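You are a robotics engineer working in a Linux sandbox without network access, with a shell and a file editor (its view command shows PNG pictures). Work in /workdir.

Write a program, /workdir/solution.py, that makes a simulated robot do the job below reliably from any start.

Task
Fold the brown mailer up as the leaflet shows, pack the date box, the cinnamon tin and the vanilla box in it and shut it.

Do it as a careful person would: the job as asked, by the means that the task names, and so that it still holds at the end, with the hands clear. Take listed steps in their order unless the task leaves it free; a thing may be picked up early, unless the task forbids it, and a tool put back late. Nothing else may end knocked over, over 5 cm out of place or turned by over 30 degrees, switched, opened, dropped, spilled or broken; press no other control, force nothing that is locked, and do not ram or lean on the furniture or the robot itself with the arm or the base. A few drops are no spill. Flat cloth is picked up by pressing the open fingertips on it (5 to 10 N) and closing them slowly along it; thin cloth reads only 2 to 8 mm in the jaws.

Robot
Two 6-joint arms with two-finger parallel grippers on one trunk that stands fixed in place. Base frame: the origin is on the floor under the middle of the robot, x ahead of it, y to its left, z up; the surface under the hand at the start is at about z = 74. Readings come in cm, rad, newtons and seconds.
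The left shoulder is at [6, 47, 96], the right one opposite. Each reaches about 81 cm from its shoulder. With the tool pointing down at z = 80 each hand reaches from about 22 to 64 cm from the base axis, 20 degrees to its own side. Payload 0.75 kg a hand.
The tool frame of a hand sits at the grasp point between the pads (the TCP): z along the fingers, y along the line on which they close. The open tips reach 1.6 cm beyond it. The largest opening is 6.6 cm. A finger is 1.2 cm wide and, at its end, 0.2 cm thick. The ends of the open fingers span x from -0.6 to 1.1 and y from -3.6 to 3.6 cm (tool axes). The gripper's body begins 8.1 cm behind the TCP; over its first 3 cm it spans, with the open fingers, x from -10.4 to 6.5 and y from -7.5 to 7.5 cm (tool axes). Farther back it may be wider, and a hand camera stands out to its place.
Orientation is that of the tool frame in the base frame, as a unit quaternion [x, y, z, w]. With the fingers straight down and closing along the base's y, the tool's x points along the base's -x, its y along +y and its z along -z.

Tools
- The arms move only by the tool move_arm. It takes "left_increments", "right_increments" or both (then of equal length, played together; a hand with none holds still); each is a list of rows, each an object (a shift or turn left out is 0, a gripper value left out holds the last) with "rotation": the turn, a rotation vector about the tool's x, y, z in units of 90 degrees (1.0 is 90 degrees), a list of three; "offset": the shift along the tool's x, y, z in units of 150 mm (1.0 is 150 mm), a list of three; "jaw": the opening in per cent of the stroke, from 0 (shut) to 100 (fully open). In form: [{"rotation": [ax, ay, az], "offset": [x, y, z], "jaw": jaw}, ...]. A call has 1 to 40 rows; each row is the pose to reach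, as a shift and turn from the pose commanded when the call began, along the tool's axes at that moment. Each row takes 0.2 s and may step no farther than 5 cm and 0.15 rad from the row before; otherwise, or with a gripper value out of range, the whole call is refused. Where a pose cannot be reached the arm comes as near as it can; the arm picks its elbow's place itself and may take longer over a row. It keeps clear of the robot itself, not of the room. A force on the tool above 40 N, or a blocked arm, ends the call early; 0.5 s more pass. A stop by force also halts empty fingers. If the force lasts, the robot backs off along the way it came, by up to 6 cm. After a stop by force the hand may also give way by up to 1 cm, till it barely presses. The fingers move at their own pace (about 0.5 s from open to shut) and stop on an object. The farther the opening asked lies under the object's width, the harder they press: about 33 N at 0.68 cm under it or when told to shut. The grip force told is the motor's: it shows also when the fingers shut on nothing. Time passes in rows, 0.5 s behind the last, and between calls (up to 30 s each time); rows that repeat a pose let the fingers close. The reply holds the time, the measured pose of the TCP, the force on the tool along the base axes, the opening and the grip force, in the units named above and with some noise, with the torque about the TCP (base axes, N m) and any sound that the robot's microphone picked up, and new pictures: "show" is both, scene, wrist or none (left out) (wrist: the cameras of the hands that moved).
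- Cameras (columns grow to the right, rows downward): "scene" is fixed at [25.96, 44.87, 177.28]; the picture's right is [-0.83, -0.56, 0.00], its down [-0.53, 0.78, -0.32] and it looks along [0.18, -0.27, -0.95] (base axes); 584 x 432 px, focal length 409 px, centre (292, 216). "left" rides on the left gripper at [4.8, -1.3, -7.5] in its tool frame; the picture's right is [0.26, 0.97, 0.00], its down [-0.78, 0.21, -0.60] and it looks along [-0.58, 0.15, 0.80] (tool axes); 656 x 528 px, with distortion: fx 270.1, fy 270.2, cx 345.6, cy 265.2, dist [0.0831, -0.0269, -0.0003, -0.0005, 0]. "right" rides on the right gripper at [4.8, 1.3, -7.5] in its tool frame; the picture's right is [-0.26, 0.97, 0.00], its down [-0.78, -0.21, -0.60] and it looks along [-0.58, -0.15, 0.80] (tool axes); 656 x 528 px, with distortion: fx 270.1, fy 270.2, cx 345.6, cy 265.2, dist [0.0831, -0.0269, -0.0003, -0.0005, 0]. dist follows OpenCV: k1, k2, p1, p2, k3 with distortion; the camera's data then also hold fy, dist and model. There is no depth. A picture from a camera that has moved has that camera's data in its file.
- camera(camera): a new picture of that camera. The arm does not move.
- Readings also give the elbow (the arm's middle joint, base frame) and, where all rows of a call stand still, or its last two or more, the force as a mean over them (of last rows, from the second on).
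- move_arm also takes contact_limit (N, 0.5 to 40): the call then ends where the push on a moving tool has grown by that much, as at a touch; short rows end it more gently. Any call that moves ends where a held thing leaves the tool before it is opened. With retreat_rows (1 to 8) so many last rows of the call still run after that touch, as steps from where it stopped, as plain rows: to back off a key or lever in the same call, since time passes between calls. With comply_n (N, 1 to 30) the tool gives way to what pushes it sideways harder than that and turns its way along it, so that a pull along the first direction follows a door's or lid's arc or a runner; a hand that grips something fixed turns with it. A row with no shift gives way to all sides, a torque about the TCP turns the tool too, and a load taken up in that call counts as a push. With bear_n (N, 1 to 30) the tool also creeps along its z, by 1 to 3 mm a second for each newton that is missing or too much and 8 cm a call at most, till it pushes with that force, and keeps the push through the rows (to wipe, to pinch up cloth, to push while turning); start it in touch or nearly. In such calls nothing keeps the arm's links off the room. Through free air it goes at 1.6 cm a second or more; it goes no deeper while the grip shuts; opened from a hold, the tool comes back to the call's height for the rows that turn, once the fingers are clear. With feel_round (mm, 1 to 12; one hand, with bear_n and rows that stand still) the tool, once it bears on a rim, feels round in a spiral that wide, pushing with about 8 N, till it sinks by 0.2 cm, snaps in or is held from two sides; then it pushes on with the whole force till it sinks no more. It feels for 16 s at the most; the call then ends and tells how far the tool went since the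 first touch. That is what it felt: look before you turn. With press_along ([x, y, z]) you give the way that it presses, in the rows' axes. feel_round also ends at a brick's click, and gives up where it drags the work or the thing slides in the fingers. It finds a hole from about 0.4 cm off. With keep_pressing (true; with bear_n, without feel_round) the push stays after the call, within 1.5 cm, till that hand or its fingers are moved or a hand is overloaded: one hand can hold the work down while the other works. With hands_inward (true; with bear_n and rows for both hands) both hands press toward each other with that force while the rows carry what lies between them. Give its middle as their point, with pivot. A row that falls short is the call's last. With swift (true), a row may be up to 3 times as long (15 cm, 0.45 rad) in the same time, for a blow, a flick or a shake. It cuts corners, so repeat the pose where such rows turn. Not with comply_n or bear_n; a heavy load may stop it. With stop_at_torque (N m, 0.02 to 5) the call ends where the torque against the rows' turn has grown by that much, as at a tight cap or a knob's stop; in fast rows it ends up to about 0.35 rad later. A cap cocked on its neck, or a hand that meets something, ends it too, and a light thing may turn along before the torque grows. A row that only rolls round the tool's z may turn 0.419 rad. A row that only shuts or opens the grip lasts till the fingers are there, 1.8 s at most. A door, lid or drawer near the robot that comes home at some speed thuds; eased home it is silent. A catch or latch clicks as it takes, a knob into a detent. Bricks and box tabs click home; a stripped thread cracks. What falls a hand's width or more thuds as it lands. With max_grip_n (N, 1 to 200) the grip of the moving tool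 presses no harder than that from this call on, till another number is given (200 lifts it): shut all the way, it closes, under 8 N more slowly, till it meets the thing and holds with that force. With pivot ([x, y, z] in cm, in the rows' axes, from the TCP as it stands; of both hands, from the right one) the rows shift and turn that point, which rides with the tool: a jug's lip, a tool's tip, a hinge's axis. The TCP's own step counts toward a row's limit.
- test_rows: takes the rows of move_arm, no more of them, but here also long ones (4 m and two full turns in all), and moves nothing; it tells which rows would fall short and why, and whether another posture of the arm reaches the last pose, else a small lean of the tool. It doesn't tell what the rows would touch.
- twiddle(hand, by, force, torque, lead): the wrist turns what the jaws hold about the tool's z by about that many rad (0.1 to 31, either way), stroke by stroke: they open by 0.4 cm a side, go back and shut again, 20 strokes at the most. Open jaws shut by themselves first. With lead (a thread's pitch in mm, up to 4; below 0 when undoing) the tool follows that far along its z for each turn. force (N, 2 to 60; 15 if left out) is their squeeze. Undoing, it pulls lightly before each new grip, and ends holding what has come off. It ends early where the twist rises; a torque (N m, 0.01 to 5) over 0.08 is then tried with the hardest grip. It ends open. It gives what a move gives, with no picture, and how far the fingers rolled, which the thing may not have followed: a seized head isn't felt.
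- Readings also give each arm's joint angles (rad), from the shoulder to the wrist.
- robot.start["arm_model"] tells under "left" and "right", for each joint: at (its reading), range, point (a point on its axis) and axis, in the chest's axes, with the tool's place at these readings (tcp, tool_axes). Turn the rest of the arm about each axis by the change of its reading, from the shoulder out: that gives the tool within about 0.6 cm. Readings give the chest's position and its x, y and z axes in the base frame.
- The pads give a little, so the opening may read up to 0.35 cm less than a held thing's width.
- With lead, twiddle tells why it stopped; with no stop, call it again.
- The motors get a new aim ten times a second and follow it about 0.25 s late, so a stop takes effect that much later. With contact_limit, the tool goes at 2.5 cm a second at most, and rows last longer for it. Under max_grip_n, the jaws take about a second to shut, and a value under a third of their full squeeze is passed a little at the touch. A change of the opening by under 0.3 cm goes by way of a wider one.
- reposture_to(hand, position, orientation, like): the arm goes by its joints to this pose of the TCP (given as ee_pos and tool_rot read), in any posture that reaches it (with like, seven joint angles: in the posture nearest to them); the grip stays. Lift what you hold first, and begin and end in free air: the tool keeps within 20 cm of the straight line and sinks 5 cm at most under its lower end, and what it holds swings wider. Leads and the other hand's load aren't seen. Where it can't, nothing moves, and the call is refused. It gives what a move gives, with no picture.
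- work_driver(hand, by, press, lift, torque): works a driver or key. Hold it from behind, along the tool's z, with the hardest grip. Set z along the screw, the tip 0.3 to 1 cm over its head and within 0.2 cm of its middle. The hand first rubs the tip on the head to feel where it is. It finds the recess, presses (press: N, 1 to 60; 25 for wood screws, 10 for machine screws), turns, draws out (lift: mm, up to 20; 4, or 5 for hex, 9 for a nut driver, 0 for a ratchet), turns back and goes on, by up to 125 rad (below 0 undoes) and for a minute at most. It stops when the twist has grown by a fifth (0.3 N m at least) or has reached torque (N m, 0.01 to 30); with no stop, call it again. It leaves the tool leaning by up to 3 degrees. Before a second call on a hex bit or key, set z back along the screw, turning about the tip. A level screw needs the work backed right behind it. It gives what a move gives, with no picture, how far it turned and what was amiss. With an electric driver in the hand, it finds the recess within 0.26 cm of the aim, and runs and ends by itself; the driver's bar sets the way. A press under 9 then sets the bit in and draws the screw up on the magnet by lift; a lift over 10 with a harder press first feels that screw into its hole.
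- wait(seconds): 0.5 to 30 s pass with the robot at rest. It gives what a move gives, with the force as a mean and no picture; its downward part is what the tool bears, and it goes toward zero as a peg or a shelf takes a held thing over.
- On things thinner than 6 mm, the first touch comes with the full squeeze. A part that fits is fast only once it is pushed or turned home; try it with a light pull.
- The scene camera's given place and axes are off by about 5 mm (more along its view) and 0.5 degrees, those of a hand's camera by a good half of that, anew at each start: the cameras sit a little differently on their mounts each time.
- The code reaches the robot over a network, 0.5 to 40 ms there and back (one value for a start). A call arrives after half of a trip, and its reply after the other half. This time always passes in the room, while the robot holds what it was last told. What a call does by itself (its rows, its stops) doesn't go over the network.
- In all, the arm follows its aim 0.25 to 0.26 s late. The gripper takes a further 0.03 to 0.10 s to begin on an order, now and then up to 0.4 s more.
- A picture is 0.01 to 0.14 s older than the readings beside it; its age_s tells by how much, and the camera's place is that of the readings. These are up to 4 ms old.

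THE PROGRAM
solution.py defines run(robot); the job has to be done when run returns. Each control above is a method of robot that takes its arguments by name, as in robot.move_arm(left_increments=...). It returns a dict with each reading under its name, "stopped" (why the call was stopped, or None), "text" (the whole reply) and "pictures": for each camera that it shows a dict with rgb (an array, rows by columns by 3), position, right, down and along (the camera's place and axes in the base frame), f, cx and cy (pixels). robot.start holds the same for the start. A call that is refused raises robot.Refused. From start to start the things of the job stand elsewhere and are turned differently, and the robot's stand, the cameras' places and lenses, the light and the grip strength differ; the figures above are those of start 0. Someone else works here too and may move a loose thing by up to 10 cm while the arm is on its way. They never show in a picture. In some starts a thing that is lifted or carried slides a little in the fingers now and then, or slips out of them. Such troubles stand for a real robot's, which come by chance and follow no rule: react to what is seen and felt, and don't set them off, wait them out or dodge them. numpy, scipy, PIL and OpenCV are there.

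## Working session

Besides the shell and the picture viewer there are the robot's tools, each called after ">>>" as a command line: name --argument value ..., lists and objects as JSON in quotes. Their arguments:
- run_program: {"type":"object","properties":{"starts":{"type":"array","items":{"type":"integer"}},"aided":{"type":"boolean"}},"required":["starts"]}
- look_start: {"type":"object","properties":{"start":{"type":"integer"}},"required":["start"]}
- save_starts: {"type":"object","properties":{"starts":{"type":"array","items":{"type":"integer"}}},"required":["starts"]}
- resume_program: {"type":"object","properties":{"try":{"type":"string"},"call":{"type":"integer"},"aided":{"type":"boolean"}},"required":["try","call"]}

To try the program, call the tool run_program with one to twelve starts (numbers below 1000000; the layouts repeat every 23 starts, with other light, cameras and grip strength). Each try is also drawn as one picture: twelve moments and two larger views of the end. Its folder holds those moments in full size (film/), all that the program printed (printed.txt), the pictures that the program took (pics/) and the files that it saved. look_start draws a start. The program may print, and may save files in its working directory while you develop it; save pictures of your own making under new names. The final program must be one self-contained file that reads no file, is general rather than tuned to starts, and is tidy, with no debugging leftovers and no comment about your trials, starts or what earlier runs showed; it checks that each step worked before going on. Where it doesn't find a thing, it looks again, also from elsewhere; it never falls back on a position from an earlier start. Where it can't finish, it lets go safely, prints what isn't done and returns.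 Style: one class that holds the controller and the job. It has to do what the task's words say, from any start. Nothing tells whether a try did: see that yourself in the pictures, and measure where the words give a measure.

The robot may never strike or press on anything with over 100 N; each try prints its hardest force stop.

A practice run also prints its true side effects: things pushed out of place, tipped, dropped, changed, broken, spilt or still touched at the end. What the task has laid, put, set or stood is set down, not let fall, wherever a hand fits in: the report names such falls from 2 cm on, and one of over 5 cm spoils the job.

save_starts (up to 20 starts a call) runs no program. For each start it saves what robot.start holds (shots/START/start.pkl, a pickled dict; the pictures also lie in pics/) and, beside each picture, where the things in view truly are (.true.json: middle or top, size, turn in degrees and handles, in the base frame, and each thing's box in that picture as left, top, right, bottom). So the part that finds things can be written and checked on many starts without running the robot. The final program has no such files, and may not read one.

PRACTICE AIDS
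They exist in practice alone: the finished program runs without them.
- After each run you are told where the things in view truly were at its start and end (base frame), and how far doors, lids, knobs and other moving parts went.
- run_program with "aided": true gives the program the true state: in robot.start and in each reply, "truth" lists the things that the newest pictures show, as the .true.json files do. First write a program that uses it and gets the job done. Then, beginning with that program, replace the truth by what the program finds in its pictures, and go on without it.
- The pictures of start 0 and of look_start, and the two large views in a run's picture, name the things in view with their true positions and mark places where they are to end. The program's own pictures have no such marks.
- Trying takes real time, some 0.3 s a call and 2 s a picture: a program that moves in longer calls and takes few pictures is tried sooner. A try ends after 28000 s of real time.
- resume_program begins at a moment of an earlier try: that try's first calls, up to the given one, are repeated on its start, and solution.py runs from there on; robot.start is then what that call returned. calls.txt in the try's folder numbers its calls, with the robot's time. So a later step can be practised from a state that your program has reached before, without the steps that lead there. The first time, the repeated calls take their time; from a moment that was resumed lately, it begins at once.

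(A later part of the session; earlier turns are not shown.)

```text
truly, at the end (base frame, cm): brown mailer middle [44.4, 23.6, 74.2], turned -88.0 degrees; date box middle [41.9, -26.5, 76.4], turned -86.0 degrees; brown mailer inside top [44.8, 23.6, 74.3], turned -88.0 degrees; cinnamon tin middle [50.4, -25.3, 76.4], turned -82.0 degrees; vanilla box middle [58.0, -24.3, 76.4], turned -79.0 degrees; brown mailer left back ear middle [51.7, 36.2, 77.6], turned to -32.0 degrees (shut 90.0, open 0.0); brown mailer right outer wall middle [44.9, 9.6, 74.2], turned to 0.4 degrees (shut 90.0, open 0.0); brown mailer right wall top middle [45.1, 5.6, 74.3], turned to 0.4 degrees (shut 90.0, open 0.0); brown mailer right back ear middle [52.8, 11.7, 77.7], turned to -38.2 degrees (shut 90.0, open 0.0); brown mailer left lid wing middle [50.1, 35.7, 87.5], turned to 5.8 degrees (shut 90.0, open 0.0); brown mailer right inner wall middle [45.2, 1.7, 74.3], turned to 0.5 degrees (shut 90.0, open 0.0); brown mailer left outer wall middle [43.9, 37.6, 74.2], turned to 0.2 degrees (shut 90.0, open 0.0); brown mailer right lid wing middle [51.1, 11.9, 87.5], turned to 1.0 degrees (shut 90.0, open 0.0); brown mailer left wall top middle [43.8, 41.6, 74.2], turned to 0.6 degrees (shut 90.0, open 0.0); brown mailer right front ear middle [35.2, 10.5, 74.2], turned to 0.6 degrees (shut 90.0, open 0.0); brown mailer back wall middle [50.6, 23.8, 77.8], turned to 89.1 degrees (shut 90.0, open 0.0)
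truly, parts that move: brown mailer front wall turns from 90 (shut) to 0 (open) degrees: 0 at the start, 0 to 1.1 on the way, 0.4 at the end; brown mailer right front ear turns from 90 (shut) to 0 (open) degrees: -0 at the start, -0 to 1.3 on the way, 0.6 at the end; brown mailer right outer wall turns from 90 (shut) to 0 (open) degrees: 0 at the start, -6.7 to 1.6 on the way, 0.4 at the end; brown mailer back wall turns from 90 (shut) to 0 (open) degrees: -0 at the start, -0.4 to 160.5 on the way, 89.1 at the end; brown mailer right wall top turns from 90 (shut) to 0 (open) degrees: 0 at the start, -1 to 1.8 on the way, 0.4 at the end; brown mailer left front ear turns from 90 (shut) to 0 (open) degrees: -0 at the start, -0 to 3.4 on the way, 1 at the end; brown mailer right back ear turns from 90 (shut) to 0 (open) degrees: 0 at the start, -72.6 to 1.3 on the way, -38.2 at the end; brown mailer left outer wall turns from 90 (shut) to 0 (open) degrees: 0 at the start, -0.5 to 6.8 on the way, 0.2 at the end
!! [116] t=162 the back wall up: the mailer has no clear way (crease_back>carry)
!! [144] t=213 the back wall up: the left hand cannot reach (crease_back)
!! [170] t=251 the back wall up: the left hand cannot reach (crease_back)
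!! [194] t=286 the back wall up: stopped in row 7 (left hand): the force on the tool passed its limit at 40 N (the readings (crease_back)
!! [218] t=321 the back wall up: the left hand cannot reach (crease_back)
enough

start 72: the program ran to its end; ended at 500 s after 294 calls; force stops 4, the hardest at 45 N; side effects: kit box front is still touched; kit box left roll is still touched; kit box left inner is still touched; kit box flap is still touched; picture: runs/070_start72/film.png
truly, at the start (base frame, cm): brown mailer middle [27.9, 23.3, 74.1], turned -86.0 degrees; date box middle [44.2, -33.7, 76.4], turned -3.0 degrees; brown mailer inside top [28.3, 23.3, 74.3], turned -86.0 degrees; cinnamon tin middle [44.2, -25.2, 76.4], turned 0.0 degrees; vanilla box middle [44.2, -17.5, 76.4], turned 3.0 degrees; brown mailer right back ear middle [38.3, 11.2, 74.1], turned to 0.0 degrees (shut 90.0, open 0.0); brown mailer right outer wall middle [28.8, 9.3, 74.1], turned to 0.0 degrees (shut 90.0, open 0.0); brown mailer right wall top middle [29.0, 5.3, 74.1], turned to 0.0 degrees (shut 90.0, open 0.0); brown mailer right inner wall middle [29.3, 1.4, 74.1], turned to 0.0 degrees (shut 90.0, open 0.0); brown mailer back wall middle [37.7, 23.9, 74.1], turned to -0.0 degrees (shut 90.0, open 0.0); brown mailer right lid wing middle [48.0, 12.6, 74.1], turned to 0.0 degrees (shut 90.0, open 0.0); brown mailer right front ear middle [19.0, 9.9, 74.1], turned to -0.0 degrees (shut 90.0, open 0.0); goods board middle [44.2, -25.7, 74.8], turned 0.0 degrees; brown mailer lid middle [47.3, 24.5, 74.1], turned to -0.0 degrees (shut 90.0, open 0.0); brown mailer front wall middle [18.1, 22.6, 74.1], turned to 0.0 degrees (shut 90.0, open 0.0); brown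 mailer left back ear middle [36.7, 36.6, 74.1], turned to 0.0 degrees (shut 90.0, open 0.0)
truly, at the end (base frame, cm): brown mailer middle [39.3, 21.1, 74.1], turned -105.0 degrees; date box middle [44.2, -33.7, 76.4], turned -3.0 degrees; brown mailer inside top [39.7, 21.0, 74.3], turned -105.0 degrees; cinnamon tin middle [44.2, -25.2, 76.4], turned 0.0 degrees; vanilla box middle [44.2, -17.5, 76.4], turned 3.0 degrees; brown mailer left inner wall middle [41.8, 30.2, 81.3], turned to 89.1 degrees (shut 90.0, open 0.0); brown mailer right front ear middle [30.0, 10.4, 77.7], turned to 0.7 degrees (shut 90.0, open 0.0); brown mailer left front ear middle [38.2, 30.6, 77.7], turned to 113.3 degrees (shut 90.0, open 0.0); brown mailer left outer wall middle [42.4, 32.4, 77.5], turned to 67.5 degrees (shut 90.0, open 0.0); brown mailer left back ear middle [45.1, 29.0, 77.6], turned to 106.9 degrees (shut 90.0, open 0.0); brown mailer left lid wing middle [47.8, 31.1, 87.4], turned to 6.2 degrees (shut 90.0, open 0.0); brown mailer front wall middle [33.4, 22.7, 77.8], turned to 89.3 degrees (shut 90.0, open 0.0); brown mailer right outer wall middle [35.6, 7.6, 74.2], turned to 0.0 degrees (shut 90.0, open 0.0); brown mailer right wall top middle [34.6, 3.7, 74.2], turned to 1.0 degrees (shut 90.0, open 0.0); brown mailer lid middle [44.9, 19.5, 87.4], turned to 1.2 degrees (shut 90.0, open 0.0); brown mailer right back ear middle [42.5, 7.1, 77.7], turned to -14.7 degrees (shut 90.0, open 0.0)
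truly, parts that move: brown mailer right back ear turns from 90 (shut) to 0 (open) degrees: 0 at the start, -72.4 to 0.9 on the way, -14.7 at the end; brown mailer right outer wall turns from 90 (shut) to 0 (open) degrees: 0 at the start, -5.2 to 2.1 on the way, 0 at the end; brown mailer right wall top turns from 90 (shut) to 0 (open) degrees: 0 at the start, -1.2 to 1.2 on the way, 1 at the end; brown mailer right inner wall turns from 90 (shut) to 0 (open) degrees: 0 at the start, -0.9 to 1 on the way, -0.1 at the end; brown mailer back wall turns from 90 (shut) to 0 (open) degrees: -0 at the start, -0.2 to 92.3 on the way, 90.5 at the end; brown mailer right lid wing turns from 90 (shut) to 0 (open) degrees: 0 at the start, 0 to 1.1 on the way, 0.8 at the end; brown mailer right front ear turns from 90 (shut) to 0 (open) degrees: -0 at the start, -0 to 1.1 on the way, 0.7 at the end; brown mailer lid turns from 90 (shut) to 0 (open) degrees: -0 at the start, -0.7 to 4.1 on the way, 1.2 at the end
!! [231] t=392 the left wall locked: the left wall is not locked (lock_side>roll_side)
!! [252] t=432 the left wall locked: stopped in row 5 (left hand): the force on the tool passed its limit at 43 N (the readings (lock_side>roll_side)
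!! [270] t=460 the left wall locked: stopped in row 10 (left hand): the force on the tool passed its limit at 45 N (the reading (lock_side>roll_side)
!! [284] t=483 the left wall locked: stopped in row 5 (left hand): the force on the tool passed its limit at 44 N (the readings (lock_side>roll_side)
!! [294] t=500 the left wall locked: stopped in row 5 (left hand): the force on the tool passed its limit at 44 N (the readings (lock_side>roll_side)
enough

start 73: the program ran to its end; ended at 477 s after 278 calls; force stops 4, the hardest at 54 N; side effects: kit box front is still touched; kit box left inner is still touched; kit box flap is still touched; picture: runs/070_start73/film.png
truly, at the start (base frame, cm): brown mailer middle [30.7, 14.4, 74.1], turned -74.0 degrees; date box middle [40.5, -32.4, 76.4], turned -62.0 degrees; brown mailer inside top [31.1, 14.5, 74.3], turned -74.0 degrees; cinnamon tin middle [47.7, -28.0, 76.4], turned -59.0 degrees; vanilla box middle [54.3, -24.0, 76.4], turned -56.0 degrees; brown mailer right outer wall middle [34.5, 0.9, 74.1], turned to 0.0 degrees (shut 90.0, open 0.0); goods board middle [47.3, -28.3, 74.8], turned -59.0 degrees; brown mailer right back ear middle [43.5, 4.7, 74.1], turned to 0.0 degrees (shut 90.0, open 0.0); brown mailer right wall top middle [35.6, -2.9, 74.1], turned to 0.0 degrees (shut 90.0, open 0.0); brown mailer right inner wall middle [36.6, -6.7, 74.1], turned to 0.0 degrees (shut 90.0, open 0.0); brown mailer back wall middle [40.2, 17.1, 74.1], turned to -0.0 degrees (shut 90.0, open 0.0); brown mailer right front ear middle [24.9, -0.5, 74.1], turned to -0.0 degrees (shut 90.0, open 0.0); brown mailer front wall middle [21.3, 11.8, 74.1], turned to 0.0 degrees (shut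 90.0, open 0.0); brown mailer right lid wing middle [52.7, 8.1, 74.1], turned to 0.0 degrees (shut 90.0, open 0.0); brown mailer lid middle [49.5, 19.6, 74.1], turned to -0.0 degrees (shut 90.0, open 0.0); brown mailer left outer wall middle [27.0, 27.9, 74.1], turned to 0.0 degrees (shut 90.0, open 0.0)
truly, at the end (base frame, cm): brown mailer middle [40.2, 20.2, 74.1], turned -100.0 degrees; date box middle [40.5, -32.4, 76.4], turned -62.0 degrees; brown mailer inside top [40.6, 20.1, 74.3], turned -100.0 degrees; cinnamon tin middle [47.7, -28.0, 76.4], turned -59.0 degrees; vanilla box middle [54.3, -24.0, 76.4], turned -56.0 degrees; brown mailer left inner wall middle [41.8, 29.5, 81.3], turned to 87.8 degrees (shut 90.0, open 0.0); brown mailer left wall top middle [42.4, 33.1, 81.3], turned to 28.3 degrees (shut 90.0, open 0.0); brown mailer right front ear middle [32.0, 8.7, 77.7], turned to 0.9 degrees (shut 90.0, open 0.0); brown mailer left outer wall middle [42.2, 31.8, 77.5], turned to 67.9 degrees (shut 90.0, open 0.0); brown mailer left front ear middle [38.0, 29.4, 77.7], turned to 117.4 degrees (shut 90.0, open 0.0); brown mailer left back ear middle [45.1, 29.0, 77.6], turned to 99.8 degrees (shut 90.0, open 0.0); brown mailer left lid wing middle [47.6, 31.0, 87.4], turned to 7.4 degrees (shut 90.0, open 0.0); brown mailer front wall middle [34.1, 21.3, 77.8], turned to 89.7 degrees (shut 90.0, open 0.0); brown mailer right outer wall middle [37.9, 6.4, 74.2], turned to 0.1 degrees (shut 90.0, open 0.0); brown mailer right wall top middle [37.2, 2.5, 74.2], turned to 0.9 degrees (shut 90.0, open 0.0); brown mailer lid middle [46.0, 19.2, 87.4], turned to 1.2 degrees (shut 90.0, open 0.0)
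truly, parts that move: brown mailer right outer wall turns from 90 (shut) to 0 (open) degrees: 0 at the start, -4.4 to 1.6 on the way, 0.1 at the end; brown mailer right back ear turns from 90 (shut) to 0 (open) degrees: 0 at the start, -69.9 to 1.3 on the way, -16.4 at the end; brown mailer right wall top turns from 90 (shut) to 0 (open) degrees: 0 at the start, -0.9 to 1.6 on the way, 0.9 at the end; brown mailer right inner wall turns from 90 (shut) to 0 (open) degrees: 0 at the start, -0.6 to 0.1 on the way, -0.1 at the end; brown mailer back wall turns from 90 (shut) to 0 (open) degrees: -0 at the start, -0.3 to 94 on the way, 90 at the end; brown mailer right front ear turns from 90 (shut) to 0 (open) degrees: -0 at the start, -0 to 1.3 on the way, 0.9 at the end; brown mailer front wall turns from 90 (shut) to 0 (open) degrees: 0 at the start, 0 to 90.7 on the way, 89.7 at the end; brown mailer right lid wing turns from 90 (shut) to 0 (open) degrees: 0 at the start, 0 to 1.3 on the way, 0.9 at the end
!! [227] t=387 the left wall locked: the left wall is not locked (lock_side>roll_side)
!! [247] t=424 the left wall locked: stopped in row 5 (left hand): the force on the tool passed its limit at 46 N (the readings (lock_side>roll_side)
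!! [257] t=441 the left wall locked: stopped in row 6 (left hand): the force on the tool passed its limit at 45 N (the readings (lock_side>roll_side)
!! [268] t=460 the left wall locked: stopped in row 5 (left hand): the force on the tool passed its limit at 43 N (the readings (lock_side>roll_side)
!! [278] t=477 the left wall locked: stopped in row 6 (left hand): the force on the tool passed its limit at 54 N (the readings (lock_side>roll_side)
enough

start 75: the program ran to its end; ended at 826 s after 461 calls; force stops 0; side effects: none; picture: runs/070_start75/film.png
truly, at the start (base frame, cm): brown mailer middle [40.2, 24.0, 74.1], turned -69.0 degrees; date box middle [46.9, -15.6, 76.4], turned 92.0 degrees; brown mailer inside top [40.6, 24.2, 74.3], turned -69.0 degrees; cinnamon tin middle [38.4, -16.4, 76.4], turned 96.0 degrees; vanilla box middle [30.8, -17.1, 76.4], turned 99.0 degrees; brown mailer front wall middle [31.1, 20.5, 74.1], turned to 0.0 degrees (shut 90.0, open 0.0); brown mailer right front ear middle [35.7, 8.7, 74.1], turned to -0.0 degrees (shut 90.0, open 0.0); brown mailer right outer wall middle [45.2, 10.9, 74.1], turned to 0.0 degrees (shut 90.0, open 0.0); brown mailer right wall top middle [46.6, 7.2, 74.1], turned to 0.0 degrees (shut 90.0, open 0.0); brown mailer back wall middle [49.4, 27.5, 74.1], turned to -0.0 degrees (shut 90.0, open 0.0); brown mailer right back ear middle [53.8, 15.5, 74.1], turned to 0.0 degrees (shut 90.0, open 0.0); brown mailer left front ear middle [26.6, 32.5, 74.1], turned to -0.0 degrees (shut 90.0, open 0.0); brown mailer right inner wall middle [48.0, 3.5, 74.1], turned to 0.0 degrees (shut 90.0, open 0.0); brown mailer left outer wall middle [35.2, 37.1, 74.1], turned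 to 0.0 degrees (shut 90.0, open 0.0); brown mailer left back ear middle [44.7, 39.4, 74.1], turned to 0.0 degrees (shut 90.0, open 0.0); brown mailer left wall top middle [33.8, 40.8, 74.1], turned to 0.0 degrees (shut 90.0, open 0.0)
truly, at the end (base frame, cm): brown mailer middle [33.3, 12.3, 74.1], turned -4.0 degrees; date box middle [33.3, 12.5, 75.1], turned 87.0 degrees; brown mailer inside top [33.3, 12.7, 74.3], turned -4.0 degrees; cinnamon tin middle [33.5, 12.6, 76.8], turned 87.0 degrees; vanilla box middle [34.2, 11.8, 78.4], turned -3.0 degrees; red napkin middle [65.3, 66.2, 77.5]
truly, parts that move: brown mailer front wall turns from 90 (shut) to 0 (open) degrees: 0 at the start, 0 to 90.5 on the way, 83.6 at the end; brown mailer right front ear turns from 90 (shut) to 0 (open) degrees: -0 at the start, -0 to 151.4 on the way, 89.6 at the end; brown mailer right outer wall turns from 90 (shut) to 0 (open) degrees: 0 at the start, -5.6 to 90.4 on the way, 89.7 at the end; brown mailer right wall top turns from 90 (shut) to 0 (open) degrees: 0 at the start, -1.2 to 98.4 on the way, 81 at the end; brown mailer back wall turns from 90 (shut) to 0 (open) degrees: -0 at the start, -0.7 to 93.6 on the way, 91 at the end; brown mailer right back ear turns from 90 (shut) to 0 (open) degrees: 0 at the start, -73.6 to 155.4 on the way, 89.6 at the end; brown mailer left front ear turns from 90 (shut) to 0 (open) degrees: -0 at the start, -0 to 165.6 on the way, 89.9 at the end; brown mailer right inner wall turns from 90 (shut) to 0 (open) degrees: 0 at the start, -0.9 to 103.2 on the way, 98.3 at the end
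The mailer is folded, packed and shut.
  File "solution.py", line 2049, in experiment
    m.job(); m.peek('end')
             ~~~~~~^^^^^^^
  File "solution.py", line 2043, in _peek
    C.update({NAMES.get(n[13:],'floor'):x['centre'] for n,x in s.robot.new.items() if n.startswith('brown mailer')})
                                        ~^^^^^^^^^^
KeyError: 'centre'

start 76: the program ran to its end; ended at 837 s after 459 calls; force stops 0; side effects: none; picture: runs/070_start76/film.png
truly, at the start (base frame, cm): brown mailer middle [27.4, 32.5, 74.1], turned -93.0 degrees; date box middle [42.8, -5.3, 76.4], turned 164.0 degrees; brown mailer inside top [27.8, 32.4, 74.3], turned -93.0 degrees; cinnamon tin middle [40.9, -13.6, 76.4], turned 167.0 degrees; vanilla box middle [39.2, -21.1, 76.4], turned 170.0 degrees; goods board middle [41.0, -13.1, 74.8], turned 167.0 degrees; brown mailer back wall middle [37.2, 32.0, 74.1], turned to -0.0 degrees (shut 90.0, open 0.0); brown mailer lid middle [46.8, 31.6, 74.1], turned to -0.0 degrees (shut 90.0, open 0.0); brown mailer right inner wall middle [26.4, 10.6, 74.1], turned to 0.0 degrees (shut 90.0, open 0.0); brown mailer right lid wing middle [46.3, 19.6, 74.1], turned to 0.0 degrees (shut 90.0, open 0.0); brown mailer right back ear middle [36.5, 19.3, 74.1], turned to 0.0 degrees (shut 90.0, open 0.0); brown mailer right wall top middle [26.6, 14.5, 74.1], turned to 0.0 degrees (shut 90.0, open 0.0); brown mailer left lid wing middle [47.4, 43.5, 74.1], turned to 0.0 degrees (shut 90.0, open 0.0); brown mailer tuck flap middle [56.1, 31.2, 74.1], turned to -0.0 degrees (shut 90.0, open 0.0); brown mailer left back ear middle [37.7, 44.8, 74.1], turned to 0.0 degrees (shut 90.0, open 0.0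); brown mailer right outer wall middle [26.8, 18.5, 74.1], turned to 0.0 degrees (shut 90.0, open 0.0)
truly, at the end (base frame, cm): brown mailer middle [33.3, 11.9, 74.1], turned -1.0 degrees; date box middle [33.2, 12.3, 75.1], turned -92.0 degrees; brown mailer inside top [33.3, 12.3, 74.3], turned -1.0 degrees; vanilla box middle [33.6, 11.7, 78.4], turned 1.0 degrees; red napkin middle [60.3, 76.2, 77.5]
truly, parts that move: brown mailer back wall turns from 90 (shut) to 0 (open) degrees: -0 at the start, -0.6 to 154.8 on the way, 91.1 at the end; brown mailer lid turns from 90 (shut) to 0 (open) degrees: -0 at the start, -6.6 to 91.2 on the way, 91.2 at the end; brown mailer right inner wall turns from 90 (shut) to 0 (open) degrees: 0 at the start, -0.7 to 106.3 on the way, 97.8 at the end; brown mailer right lid wing turns from 90 (shut) to 0 (open) degrees: 0 at the start, 0 to 161.9 on the way, 96.6 at the end; brown mailer right back ear turns from 90 (shut) to 0 (open) degrees: 0 at the start, -72.4 to 154.8 on the way, 89.6 at the end; brown mailer right wall top turns from 90 (shut) to 0 (open) degrees: 0 at the start, -1 to 98.1 on the way, 81.6 at the end; brown mailer left lid wing turns from 90 (shut) to 0 (open) degrees: 0 at the start, 0 to 142.8 on the way, 89.2 at the end; brown mailer tuck flap turns from 90 (shut) to 0 (open) degrees: -0 at the start, -0.4 to 110.7 on the way, 88.4 at the end
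The mailer is folded, packed and shut.
  File "solution.py", line 2049, in experiment
    m.job(); m.peek('end')
             ~~~~~~^^^^^^^
  File "solution.py", line 2043, in _peek
    C.update({NAMES.get(n[13:],'floor'):x['centre'] for n,x in s.robot.new.items() if n.startswith('brown mailer')})
                                        ~^^^^^^^^^^
KeyError: 'centre'

start 77: the program ran to its end; ended at 879 s after 484 calls; force stops 0; side effects: none; picture: runs/070_start77/film.png
truly, at the start (base frame, cm): brown mailer middle [32.4, 17.5, 74.1], turned -90.0 degrees; date box middle [42.5, -25.0, 76.4], turned -128.0 degrees; brown mailer inside top [32.8, 17.5, 74.3], turned -90.0 degrees; cinnamon tin middle [49.5, -29.8, 76.4], turned -124.0 degrees; vanilla box middle [55.9, -34.1, 76.4], turned -121.0 degrees; goods board middle [49.1, -29.5, 74.8], turned -124.0 degrees; brown mailer right outer wall middle [32.5, 3.5, 74.1], turned to 0.0 degrees (shut 90.0, open 0.0); brown mailer right back ear middle [42.1, 4.8, 74.1], turned to 0.0 degrees (shut 90.0, open 0.0); brown mailer right wall top middle [32.5, -0.5, 74.1], turned to 0.0 degrees (shut 90.0, open 0.0); brown mailer right front ear middle [22.8, 4.7, 74.1], turned to 0.0 degrees (shut 90.0, open 0.0); brown mailer right inner wall middle [32.5, -4.4, 74.1], turned to 0.0 degrees (shut 90.0, open 0.0); brown mailer back wall middle [42.2, 17.6, 74.1], turned to -0.0 degrees (shut 90.0, open 0.0); brown mailer front wall middle [22.6, 17.5, 74.1], turned to 0.0 degrees (shut 90.0, open 0.0); brown mailer right lid wing middle [51.9, 5.7, 74.1], turned to 0.0 degrees (shut 90.0, open 0.0); brown mailer lid middle [51.8, 17.6, 74.1], turned to -0.0 degrees (shut 90.0, open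 0.0); brown mailer left back ear middle [42.0, 30.3, 74.1], turned to 0.0 degrees (shut 90.0, open 0.0)
truly, at the end (base frame, cm): brown mailer middle [33.4, 11.1, 74.1], turned -4.0 degrees; date box middle [33.2, 10.9, 75.1], turned -95.0 degrees; brown mailer inside top [33.4, 11.5, 74.3], turned -4.0 degrees; cinnamon tin middle [33.0, 10.9, 76.8], turned -96.0 degrees; vanilla box middle [34.5, 10.2, 78.4], turned 175.0 degrees; red napkin middle [65.3, 61.2, 77.5]; goods board middle [49.1, -29.5, 74.8], turned -124.0 degrees
truly, parts that move: brown mailer right outer wall turns from 90 (shut) to 0 (open) degrees: 0 at the start, -6.3 to 90.4 on the way, 89.7 at the end; brown mailer right back ear turns from 90 (shut) to 0 (open) degrees: 0 at the start, -73.2 to 153.7 on the way, 89.6 at the end; brown mailer right wall top turns from 90 (shut) to 0 (open) degrees: 0 at the start, -1.1 to 98.1 on the way, 81.1 at the end; brown mailer right front ear turns from 90 (shut) to 0 (open) degrees: 0 at the start, 0 to 153.9 on the way, 89.8 at the end; brown mailer right inner wall turns from 90 (shut) to 0 (open) degrees: 0 at the start, -0.8 to 103.4 on the way, 98.2 at the end; brown mailer back wall turns from 90 (shut) to 0 (open) degrees: -0 at the start, -0.3 to 93.7 on the way, 91.1 at the end; brown mailer front wall turns from 90 (shut) to 0 (open) degrees: 0 at the start, -0.7 to 91.1 on the way, 83.6 at the end; brown mailer right lid wing turns from 90 (shut) to 0 (open) degrees: 0 at the start, 0 to 153.9 on the way, 91.7 at the end
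!! [460] t=829 the lid shut: the lid is not shut (shut_lid)
The mailer is folded, packed and shut.
  File "solution.py", line 2049, in experiment
    m.job(); m.peek('end')
             ~~~~~~^^^^^^^
  File "solution.py", line 2043, in _peek
    C.update({NAMES.get(n[13:],'floor'):x['centre'] for n,x in s.robot.new.items() if n.startswith('brown mailer')})
                                        ~^^^^^^^^^^
KeyError: 'centre'

start 78: the program ran to its end; ended at 568 s after 334 calls; force stops 2, the hardest at 46 N; side effects: kit box front is still touched; kit box left roll is still touched; kit box left inner is still touched; picture: runs/070_start78/film.png
truly, at the start (base frame, cm): brown mailer middle [38.4, 31.8, 74.1], turned -92.0 degrees; date box middle [35.1, -21.4, 76.4], turned -4.0 degrees; brown mailer inside top [38.8, 31.8, 74.3], turned -92.0 degrees; cinnamon tin middle [35.1, -12.9, 76.4], turned 0.0 degrees; vanilla box middle [35.2, -5.2, 76.4], turned 3.0 degrees; goods board middle [35.1, -13.4, 74.8], turned 0.0 degrees; brown mailer front wall middle [28.6, 32.2, 74.1], turned to 0.0 degrees (shut 90.0, open 0.0); brown mailer back wall middle [48.2, 31.4, 74.1], turned to -0.0 degrees (shut 90.0, open 0.0); brown mailer right outer wall middle [37.8, 17.9, 74.1], turned to 0.0 degrees (shut 90.0, open 0.0); brown mailer right front ear middle [28.2, 19.5, 74.1], turned to -0.0 degrees (shut 90.0, open 0.0); brown mailer right back ear middle [47.5, 18.7, 74.1], turned to 0.0 degrees (shut 90.0, open 0.0); brown mailer right wall top middle [37.7, 13.9, 74.1], turned to 0.0 degrees (shut 90.0, open 0.0); brown mailer left outer wall middle [39.0, 45.8, 74.1], turned to 0.0 degrees (shut 90.0, open 0.0); brown mailer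 left front ear middle [29.2, 45.0, 74.1], turned to -0.0 degrees (shut 90.0, open 0.0); brown mailer left back ear middle [48.6, 44.2, 74.1], turned to 0.0 degrees (shut 90.0, open 0.0); brown mailer lid middle [57.8, 31.1, 74.1], turned to -0.0 degrees (shut 90.0, open 0.0)
truly, at the end (base frame, cm): brown mailer middle [40.2, 26.8, 74.1], turned -102.0 degrees; date box middle [35.1, -21.4, 76.4], turned -4.0 degrees; brown mailer inside top [40.6, 26.7, 74.3], turned -102.0 degrees; cinnamon tin middle [35.1, -12.9, 76.4], turned 0.0 degrees; vanilla box middle [35.2, -5.2, 76.4], turned 3.0 degrees; brown mailer left inner wall middle [42.3, 36.2, 81.4], turned to 91.8 degrees (shut 90.0, open 0.0); brown mailer left wall top middle [43.0, 39.7, 81.2], turned to 24.4 degrees (shut 90.0, open 0.0); brown mailer right front ear middle [31.5, 15.6, 77.7], turned to 0.5 degrees (shut 90.0, open 0.0); brown mailer left front ear middle [38.6, 36.4, 77.7], turned to 109.4 degrees (shut 90.0, open 0.0); brown mailer left outer wall middle [42.7, 38.3, 77.5], turned to 66.8 degrees (shut 90.0, open 0.0); brown mailer left back ear middle [45.6, 35.4, 77.6], turned to 99.8 degrees (shut 90.0, open 0.0); brown mailer left lid wing middle [48.2, 37.3, 87.4], turned to 7.6 degrees (shut 90.0, open 0.0); brown mailer front wall middle [34.2, 28.1, 77.8], turned to 89.0 degrees (shut 90.0, open 0.0); brown mailer right outer wall middle [37.3, 13.1, 74.2], turned to 0.2 degrees (shut 90.0, open 0.0); brown mailer right wall top middle [36.5, 9.2, 74.2], turned to 1.1 degrees (shut 90.0, open 0.0); brown mailer right back ear middle [44.2, 13.0, 77.7], turned to -13.6 degrees (shut 90.0, open 0.0)
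truly, parts that move: brown mailer front wall turns from 90 (shut) to 0 (open) degrees: 0 at the start, -1.5 to 90.7 on the way, 89 at the end; brown mailer back wall turns from 90 (shut) to 0 (open) degrees: -0 at the start, -0.2 to 93.7 on the way, 90.1 at the end; brown mailer right outer wall turns from 90 (shut) to 0 (open) degrees: 0 at the start, -5.9 to 1.5 on the way, 0.2 at the end; brown mailer right front ear turns from 90 (shut) to 0 (open) degrees: -0 at the start, -0 to 1.2 on the way, 0.5 at the end; brown mailer right back ear turns from 90 (shut) to 0 (open) degrees: 0 at the start, -74 to 1.1 on the way, -13.6 at the end; brown mailer right wall top turns from 90 (shut) to 0 (open) degrees: 0 at the start, -1.3 to 1.2 on the way, 1.1 at the end; brown mailer left outer wall turns from 90 (shut) to 0 (open) degrees: 0 at the start, -0.2 to 90.4 on the way, 66.8 at the end; brown mailer left front ear turns from 90 (shut) to 0 (open) degrees: -0 at the start, -0 to 163.7 on the way, 109.4 at the end
!! [135] t=200 the left wall locked: the right hand cannot get to its work (lock_side>raise_front>pinch>begin)
!! [179] t=274 the left wall locked: the front is not in the right hand (lock_side>raise_front>pinch>grip)
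!! [304] t=512 the left wall locked: the left wall is not locked (lock_side>roll_side)
!! [324] t=551 the left wall locked: stopped in row 6 (left hand): the force on the tool passed its limit at 46 N (the readings (lock_side>roll_side)
!! [334] t=568 the left wall locked: stopped in row 5 (left hand): the force on the tool passed its limit at 42 N (the readings (lock_side>roll_side)
enough

start 79: the program ran to its end; ended at 487 s after 281 calls; force stops 1, the hardest at 40 N; side effects: kit box front is still touched; picture: runs/070_start79/film.png
truly, at the start (base frame, cm): brown mailer middle [44.5, 27.1, 74.1], turned -57.0 degrees; date box middle [48.1, -24.2, 76.4], turned 55.0 degrees; brown mailer inside top [44.8, 27.3, 74.3], turned -57.0 degrees; cinnamon tin middle [40.8, -19.8, 76.4], turned 59.0 degrees; vanilla box middle [34.3, -15.8, 76.4], turned 62.0 degrees; goods board middle [41.3, -20.0, 74.8], turned 58.0 degrees; brown mailer front wall middle [36.3, 21.7, 74.1], turned to 0.0 degrees (shut 90.0, open 0.0); brown mailer right front ear middle [43.4, 11.1, 74.1], turned to -0.0 degrees (shut 90.0, open 0.0); brown mailer right outer wall middle [52.2, 15.4, 74.1], turned to 0.0 degrees (shut 90.0, open 0.0); brown mailer left front ear middle [29.4, 32.4, 74.1], turned to -0.0 degrees (shut 90.0, open 0.0); brown mailer right wall top middle [54.4, 12.1, 74.1], turned to 0.0 degrees (shut 90.0, open 0.0); brown mailer left outer wall middle [36.8, 38.8, 74.1], turned to 0.0 degrees (shut 90.0, open 0.0); brown mailer back wall middle [52.7, 32.5, 74.1], turned to -0.0 degrees (shut 90.0, open 0.0); brown mailer right inner wall middle [56.5, 8.8, 74.1], turned to 0.0 degrees (shut 90.0, open 0.0); brown mailer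 right back ear middle [59.6, 21.8, 74.1], turned to 0.0 degrees (shut 90.0, open 0.0); brown mailer left wall top middle [34.6, 42.1, 74.1], turned to 0.0 degrees (shut 90.0, open 0.0)
truly, at the end (base frame, cm): brown mailer middle [38.1, 22.6, 74.1], turned -97.0 degrees; date box middle [48.1, -24.2, 76.4], turned 55.0 degrees; brown mailer inside top [38.5, 22.6, 74.3], turned -97.0 degrees; cinnamon tin middle [40.8, -19.8, 76.4], turned 59.0 degrees; vanilla box middle [34.3, -15.8, 76.4], turned 62.0 degrees; brown mailer right front ear middle [30.4, 10.7, 77.7], turned to 0.6 degrees (shut 90.0, open 0.0); brown mailer front wall middle [31.9, 23.4, 77.8], turned to 89.2 degrees (shut 90.0, open 0.0); brown mailer right outer wall middle [36.4, 8.7, 74.2], turned to 0.3 degrees (shut 90.0, open 0.0); brown mailer right wall top middle [35.9, 4.8, 74.2], turned to -0.2 degrees (shut 90.0, open 0.0); brown mailer right back ear middle [44.3, 9.1, 77.3], turned to -14.5 degrees (shut 90.0, open 0.0); brown mailer back wall middle [45.3, 21.7, 77.7], turned to 73.3 degrees (shut 90.0, open 0.0); brown mailer right inner wall middle [35.5, 0.9, 74.2], turned to -0.2 degrees (shut 90.0, open 0.0); brown mailer right lid wing middle [46.6, 9.6, 86.9], turned to 0.9 degrees (shut 90.0, open 0.0); brown mailer left front ear middle [35.8, 32.6, 77.7], turned to 96.4 degrees (shut 90.0, open 0.0); brown mailer lid middle [48.1, 21.4, 86.9], turned to -0.7 degrees (shut 90.0, open 0.0); brown mailer left inner wall middle [39.6, 34.7, 82.6], turned to 66.1 degrees (shut 90.0, open 0.0)
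truly, parts that move: brown mailer front wall turns from 90 (shut) to 0 (open) degrees: 0 at the start, -0.7 to 90.3 on the way, 89.2 at the end; brown mailer right front ear turns from 90 (shut) to 0 (open) degrees: -0 at the start, -0 to 0.9 on the way, 0.6 at the end; brown mailer right outer wall turns from 90 (shut) to 0 (open) degrees: 0 at the start, -5.5 to 1.1 on the way, 0.3 at the end; brown mailer left front ear turns from 90 (shut) to 0 (open) degrees: -0 at the start, -0 to 161.1 on the way, 96.4 at the end; brown mailer right wall top turns from 90 (shut) to 0 (open) degrees: 0 at the start, -1.1 to 1.3 on the way, -0.2 at the end; brown mailer left outer wall turns from 90 (shut) to 0 (open) degrees: 0 at the start, -0.3 to 90.5 on the way, 55.3 at the end; brown mailer back wall turns from 90 (shut) to 0 (open) degrees: -0 at the start, -0.9 to 159.8 on the way, 73.3 at the end; brown mailer right inner wall turns from 90 (shut) to 0 (open) degrees: 0 at the start, -0.8 to 0.7 on the way, -0.2 at the end
!! [216] t=373 the left wall locked: stopped in row 3 (left hand): the force on the tool passed its limit at 40 N (the readings (lock_side>roll_side)
!! [233] t=402 the left wall locked: the back wall is not upright (lock_side>right_back)
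!! [249] t=429 the left wall locked: the back wall is not upright (lock_side>right_back)
!! [265] t=458 the left wall locked: the back wall is not upright (lock_side>right_back)
!! [281] t=487 the left wall locked: the back wall is not upright (lock_side>right_back)
enough

start 80: the program ran to its end; ended at 480 s after 282 calls; force stops 4, the hardest at 54 N; side effects: kit box front is still touched; kit box left inner is still touched; picture: runs/070_start80/film.png
truly, at the start (base frame, cm): brown mailer middle [32.0, 24.9, 74.1], turned -60.0 degrees; date box middle [36.3, -14.5, 76.4], turned -120.0 degrees; brown mailer inside top [32.4, 25.1, 74.3], turned -60.0 degrees; cinnamon tin middle [43.9, -18.3, 76.4], turned -117.0 degrees; vanilla box middle [50.7, -21.8, 76.4], turned -113.0 degrees; brown mailer right outer wall middle [38.9, 12.8, 74.1], turned to 0.0 degrees (shut 90.0, open 0.0); brown mailer right back ear middle [46.7, 18.6, 74.1], turned to 0.0 degrees (shut 90.0, open 0.0); brown mailer back wall middle [40.5, 29.8, 74.1], turned to -0.0 degrees (shut 90.0, open 0.0); brown mailer right wall top middle [40.9, 9.3, 74.1], turned to 0.0 degrees (shut 90.0, open 0.0); brown mailer right front ear middle [29.9, 9.1, 74.1], turned to -0.0 degrees (shut 90.0, open 0.0); brown mailer front wall middle [23.5, 20.1, 74.1], turned to 0.0 degrees (shut 90.0, open 0.0); brown mailer right inner wall middle [42.8, 5.9, 74.1], turned to 0.0 degrees (shut 90.0, open 0.0); brown mailer right lid wing middle [54.8, 24.2, 74.1], turned to 0.0 degrees (shut 90.0, open 0.0); brown mailer lid middle [48.9, 34.6, 74.1], turned to -0.0 degrees (shut 90.0, open 0.0); brown mailer left outer wall middle [25.1, 37.1, 74.1], turned to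 0.0 degrees (shut 90.0, open 0.0); brown mailer left back ear middle [34.1, 40.8, 74.1], turned to 0.0 degrees (shut 90.0, open 0.0)
truly, at the end (base frame, cm): brown mailer middle [40.6, 22.0, 74.2], turned -94.0 degrees; date box middle [36.3, -14.5, 76.4], turned -120.0 degrees; brown mailer inside top [41.0, 22.0, 74.3], turned -94.0 degrees; cinnamon tin middle [43.9, -18.3, 76.4], turned -117.0 degrees; vanilla box middle [50.7, -21.8, 76.4], turned -113.0 degrees; brown mailer left inner wall middle [41.3, 31.5, 81.4], turned to 81.5 degrees (shut 90.0, open 0.0); brown mailer left wall top middle [41.5, 35.2, 81.2], turned to 34.5 degrees (shut 90.0, open 0.0); brown mailer right front ear middle [33.4, 9.7, 77.7], turned to 0.7 degrees (shut 90.0, open 0.0); brown mailer left front ear middle [37.7, 32.0, 77.8], turned to 94.6 degrees (shut 90.0, open 0.0); brown mailer left outer wall middle [41.4, 33.8, 77.5], turned to 66.2 degrees (shut 90.0, open 0.0); brown mailer left back ear middle [44.6, 31.7, 77.6], turned to 90.0 degrees (shut 90.0, open 0.0); brown mailer left lid wing middle [46.9, 33.5, 87.4], turned to 5.9 degrees (shut 90.0, open 0.0); brown mailer front wall middle [34.3, 22.4, 77.8], turned to 87.4 degrees (shut 90.0, open 0.0); brown mailer right outer wall middle [39.5, 8.0, 74.2], turned to 0.3 degrees (shut 90.0, open 0.0); brown mailer right wall top middle [39.3, 4.0, 74.2], turned to 1.0 degrees (shut 90.0, open 0.0); brown mailer lid middle [46.3, 21.6, 87.4], turned to 1.2 degrees (shut 90.0, open 0.0)
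truly, parts that move: brown mailer right outer wall turns from 90 (shut) to 0 (open) degrees: 0 at the start, -4.9 to 1.5 on the way, 0.3 at the end; brown mailer right back ear turns from 90 (shut) to 0 (open) degrees: 0 at the start, -72.1 to 1.1 on the way, -18.3 at the end; brown mailer back wall turns from 90 (shut) to 0 (open) degrees: -0 at the start, -0.6 to 92.2 on the way, 90.3 at the end; brown mailer right wall top turns from 90 (shut) to 0 (open) degrees: 0 at the start, -0.9 to 1.7 on the way, 1 at the end; brown mailer right front ear turns from 90 (shut) to 0 (open) degrees: -0 at the start, -0 to 1.2 on the way, 0.7 at the end; brown mailer front wall turns from 90 (shut) to 0 (open) degrees: 0 at the start, 0 to 90.5 on the way, 87.4 at the end; brown mailer right inner wall turns from 90 (shut) to 0 (open) degrees: 0 at the start, -0.7 to 0.3 on the way, -0.1 at the end; brown mailer right lid wing turns from 90 (shut) to 0 (open) degrees: 0 at the start, 0 to 1.4 on the way, 0.9 at the end
!! [232] t=392 the left wall locked: the left wall is not locked (lock_side>roll_side)
!! [252] t=429 the left wall locked: stopped in row 6 (left hand): the force on the tool passed its limit at 49 N (the readings (lock_side>roll_side)
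!! [262] t=446 the left wall locked: stopped in row 7 (left hand): the force on the tool passed its limit at 46 N (the readings (lock_side>roll_side)
!! [272] t=464 the left wall locked: stopped in row 6 (left hand): the force on the tool passed its limit at 46 N (the readings (lock_side>roll_side)
!! [282] t=480 the left wall locked: stopped in row 7 (left hand): the force on the tool passed its limit at 54 N (the readings (lock_side>roll_side)
enough

start 82: the program ran to its end; ended at 846 s after 468 calls; force stops 0; side effects: none; picture: runs/070_start82/film.png
truly, at the start (base frame, cm): brown mailer middle [38.0, 10.7, 74.1], turned -59.0 degrees; date box middle [46.3, -38.8, 76.4], turned 73.0 degrees; brown mailer inside top [38.4, 10.9, 74.3], turned -59.0 degrees; cinnamon tin middle [38.0, -36.8, 76.4], turned 76.0 degrees; vanilla box middle [30.5, -34.9, 76.4], turned 79.0 degrees; goods board middle [38.5, -36.9, 74.8], turned 76.0 degrees; brown mailer front wall middle [29.7, 5.6, 74.1], turned to 0.0 degrees (shut 90.0, open 0.0); brown mailer right front ear middle [36.4, -5.2, 74.1], turned to -0.0 degrees (shut 90.0, open 0.0); brown mailer left front ear middle [23.2, 16.6, 74.1], turned to -0.0 degrees (shut 90.0, open 0.0); brown mailer right outer wall middle [45.3, -1.3, 74.1], turned to 0.0 degrees (shut 90.0, open 0.0); brown mailer left outer wall middle [30.8, 22.7, 74.1], turned to 0.0 degrees (shut 90.0, open 0.0); brown mailer back wall middle [46.4, 15.8, 74.1], turned to -0.0 degrees (shut 90.0, open 0.0); brown mailer right wall top middle [47.3, -4.7, 74.1], turned to 0.0 degrees (shut 90.0, open 0.0); brown mailer left wall top middle [28.7, 26.1, 74.1], turned to 0.0 degrees (shut 90.0, open 0.0);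 brown mailer right back ear middle [52.9, 4.8, 74.1], turned to 0.0 degrees (shut 90.0, open 0.0); brown mailer left back ear middle [39.7, 26.6, 74.1], turned to 0.0 degrees (shut 90.0, open 0.0)
truly, at the end (base frame, cm): brown mailer middle [33.1, 11.2, 74.1], turned -6.0 degrees; date box middle [33.0, 11.5, 75.1], turned 85.0 degrees; brown mailer inside top [33.2, 11.6, 74.3], turned -6.0 degrees; cinnamon tin middle [33.0, 11.4, 76.8], turned 85.0 degrees; vanilla box middle [33.1, 10.7, 78.4], turned -5.0 degrees; goods board middle [38.5, -36.9, 74.8], turned 76.0 degrees; red napkin middle [65.3, 56.2, 77.5]
truly, parts that move: brown mailer front wall turns from 90 (shut) to 0 (open) degrees: 0 at the start, 0 to 90.9 on the way, 83.5 at the end; brown mailer right front ear turns from 90 (shut) to 0 (open) degrees: -0 at the start, -0 to 156.6 on the way, 89.9 at the end; brown mailer left front ear turns from 90 (shut) to 0 (open) degrees: -0 at the start, -0 to 159.6 on the way, 89.8 at the end; brown mailer right outer wall turns from 90 (shut) to 0 (open) degrees: 0 at the start, -4.6 to 90.5 on the way, 89.7 at the end; brown mailer left outer wall turns from 90 (shut) to 0 (open) degrees: 0 at the start, -0.5 to 90.3 on the way, 89.7 at the end; brown mailer back wall turns from 90 (shut) to 0 (open) degrees: -0 at the start, -0.2 to 95.1 on the way, 91 at the end; brown mailer right wall top turns from 90 (shut) to 0 (open) degrees: 0 at the start, -0.9 to 98 on the way, 80.6 at the end; brown mailer left wall top turns from 90 (shut) to 0 (open) degrees: 0 at the start, 0 to 91.2 on the way, 80 at the end
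The mailer is folded, packed and shut.
  File "solution.py", line 2049, in experiment
    m.job(); m.peek('end')
             ~~~~~~^^^^^^^
  File "solution.py", line 2043, in _peek
    C.update({NAMES.get(n[13:],'floor'):x['centre'] for n,x in s.robot.new.items() if n.startswith('brown mailer')})
                                        ~^^^^^^^^^^
KeyError: 'centre'
```

```bash
cd /workdir/runs; for s in 69 70 72 73 78 79 80 75 76 77 82; do echo == $s; grep -v "^==\|touch_down\| begin " 070_start$s/log.txt | sed -n '/raise_flap/,/roll_side/p' | sed -n '2,7p' | sed 's/moved \[[^]]*\] \[[^]]*\]//; s/Rbackear[^ ]* *[-0-9]* not [-0-9]*//' | awk '/roll_side/{print;exit}{print}' | cut -c1-150; done
```

```text
== 69
   [188] raise_flap (36.9 28.3 -104)  Louter=41  ERR [0.1 0.  0. ] [0. 0. 0.] back 87 not 82
   [198] right_back (36.7 28.6 -104)  back=93
   [214] rolled: clicks 0 l tip [-10.   -1.4   3.5] err [ 0.   0.1 -0.1] F [0.2 1.7 0.1] w 0.77
   [219] roll_side (36.6 28.7 -102)  back=82 Louter=47 Ltop=83 Linner=22  ERR [ 0.1 -0.1 -0.1] [0. 0. 0.] Lfrontear 90 not 96 Linner 72 not 22
== 70
   [197] raise_flap (38.7 22.5 -97)  Louter=44
   [207] right_back (38.5 22.7 -96)  back=93
   [220] STOPPED stopped in row 4 (left hand): the held thing left the tool; the commanded pose is now the measured one
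   [225] rolled: clicks 0 l tip [-9.9 -1.1  3.7] err [0.2 0.4 0.1] F [-0.1  2.  -1.9] w 0.79
   [230] roll_side (38.8 22.6 -97)  back=81 Louter=47 Ltop=87 Linner=16
== 72
   [200] raise_flap (38.4 20.7 -91)  Louter=40
   [209] right_back (38.4 20.9 -91)  back=94
   [225] rolled: clicks 0 l tip [-10.   -1.1   4. ] err [0.1 0.4 0.4] F [-0.1  3.   6.1] w 0.79
   [231] roll_side (38.7 21.0 -91)  back=82 Louter=54 Ltop=15 Linner=82  ERR [0.1 0.1 0. ] [0. 0. 0.] Lfrontear 90 not 97 Linner 72 not 82
== 73
   [194] raise_flap (38.4 20.9 -98)  Louter=43
   [204] right_back (38.3 21.1 -97)  back=92
   [217] STOPPED stopped in row 3 (left hand): the held thing left the tool; the commanded pose is now the measured one
   [222] rolled: clicks 0 l tip [-10.   -1.2   3.8] err [0.1 0.3 0.2] F [ 1.1  1.8 -2.7] w 0.82
   [227] roll_side (38.6 21.2 -97)  back=82 Louter=48 Ltop=86 Linner=19  ERR [ 0.   0.  -0.1] [0. 0. 0.] Lfrontear 90 not 96 Linner 73 not 19
== 78
   [273] raise_flap (38.6 27.8 -98)  Louter=44
   [283] right_back (38.4 27.9 -97)  back=93
   [299] rolled: clicks 0 l tip [-9.8 -0.8  4.2] err [0.3 0.7 0.6] F [0.5 4.2 3.3] w 0.81
   [304] roll_side (38.7 27.8 -97)  back=81 Louter=52 Ltop=15 Linner=89  ERR [ 0.  -0.1 -0.1] [0. 0. 0.] Lfrontear 90 not 99 Linner 73 not 89
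== 79
   [195] raise_flap (38.4 22.4 -98)  Louter=44
   [205] right_back (38.5 22.6 -98)  back=93
   [216] STOPPED stopped in row 3 (left hand): the force on the tool passed its limit at 40 N (the readings are from after the stop); the commanded po
!! [216] t=373 the left wall locked: stopped in row 3 (left hand): the force on the tool passed its limit at 40 N (the readings (lock_side>roll_side)
== 80
   [201] raise_flap (38.4 23.5 -90)  Louter=43  ERR [ 0.1 -0.1 -0.1] [0. 0. 0.] 
   [211] right_back (38.3 23.6 -89)  back=93  ERR [ 0.2 -0.1 -0.1] [0. 0. 0.] 
   [227] rolled: clicks 0 l tip [-9.9 -1.2  3.9] err [0.2 0.3 0.3] F [1.2 3.1 2.5] w 0.89
   [232] roll_side (38.6 23.6 -90)  back=81 Louter=57 Ltop=-18 Linner=112  ERR [ 0.  -0.2  0. ] [0. 0. 1.] Lfrontear 90 not 98 
== 75
   [194] raise_flap (38.7 22.4 -100)  back=87 Louter=42
   [205] heard: click, click
   [206] rolled: clicks 2 l tip [-10.1  -1.2   3.7] err [-0.   0.3  0.1] F [-0.2  4.4 -0.8] w 0.84
   [212] roll_side (38.7 22.6 -99)  Louter=90 Ltop=85 Linner=99  ERR [-0.1 -0.2 -0.1] [0. 0. 0.] Lfrontear 90 not 101
== 76
   [193] raise_flap (37.0 28.4 -98)  Louter=44  ERR [ 0.  -0.1 -0.1] [0. 0. 0.] 
   [202] heard: click, click
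   [203] rolled: clicks 2 l tip [-10.2  -1.3   3.8] err [-0.2  0.2  0.2] F [-1.3  2.2  2.6] w 0.84
   [209] roll_side (37.0 28.5 -98)  Louter=91 Ltop=74 Linner=104  ERR [ 0.  -0.1 -0.1] [0. 0. 0.] Lfrontear 90 not 99 
== 77
   [195] raise_flap (39.1 22.0 -99)  Louter=42
   [205] heard: click, click
   [206] rolled: clicks 2 l tip [-10.3  -1.1   3.7] err [-0.2  0.4  0.1] F [-0.6  2.6  2. ] w 0.87
   [212] roll_side (39.1 22.2 -99)  Louter=90 Ltop=80 Linner=99
== 82
   [191] raise_flap (38.8 22.5 -91)  Louter=44  ERR [-0.1 -0.1 -0.1] [0. 0. 1.] Lfrontear 95 not 101
   [197] STOPPED stopped in row 5 (left hand): the held thing left the tool; the commanded pose is now the measured one
   [204] heard: click, click
   [205] rolled: clicks 2 l tip [-10.1  -1.1   4. ] err [0.  0.4 0.4] F [-0.1  3.4 -1.3] w 0.86
   [211] roll_side (38.9 22.5 -91)  Louter=89 Ltop=85 Linner=100  ERR [ 0.  -0.2  0. ] [0. 0. 1.] Lfrontear 90 not 101
```

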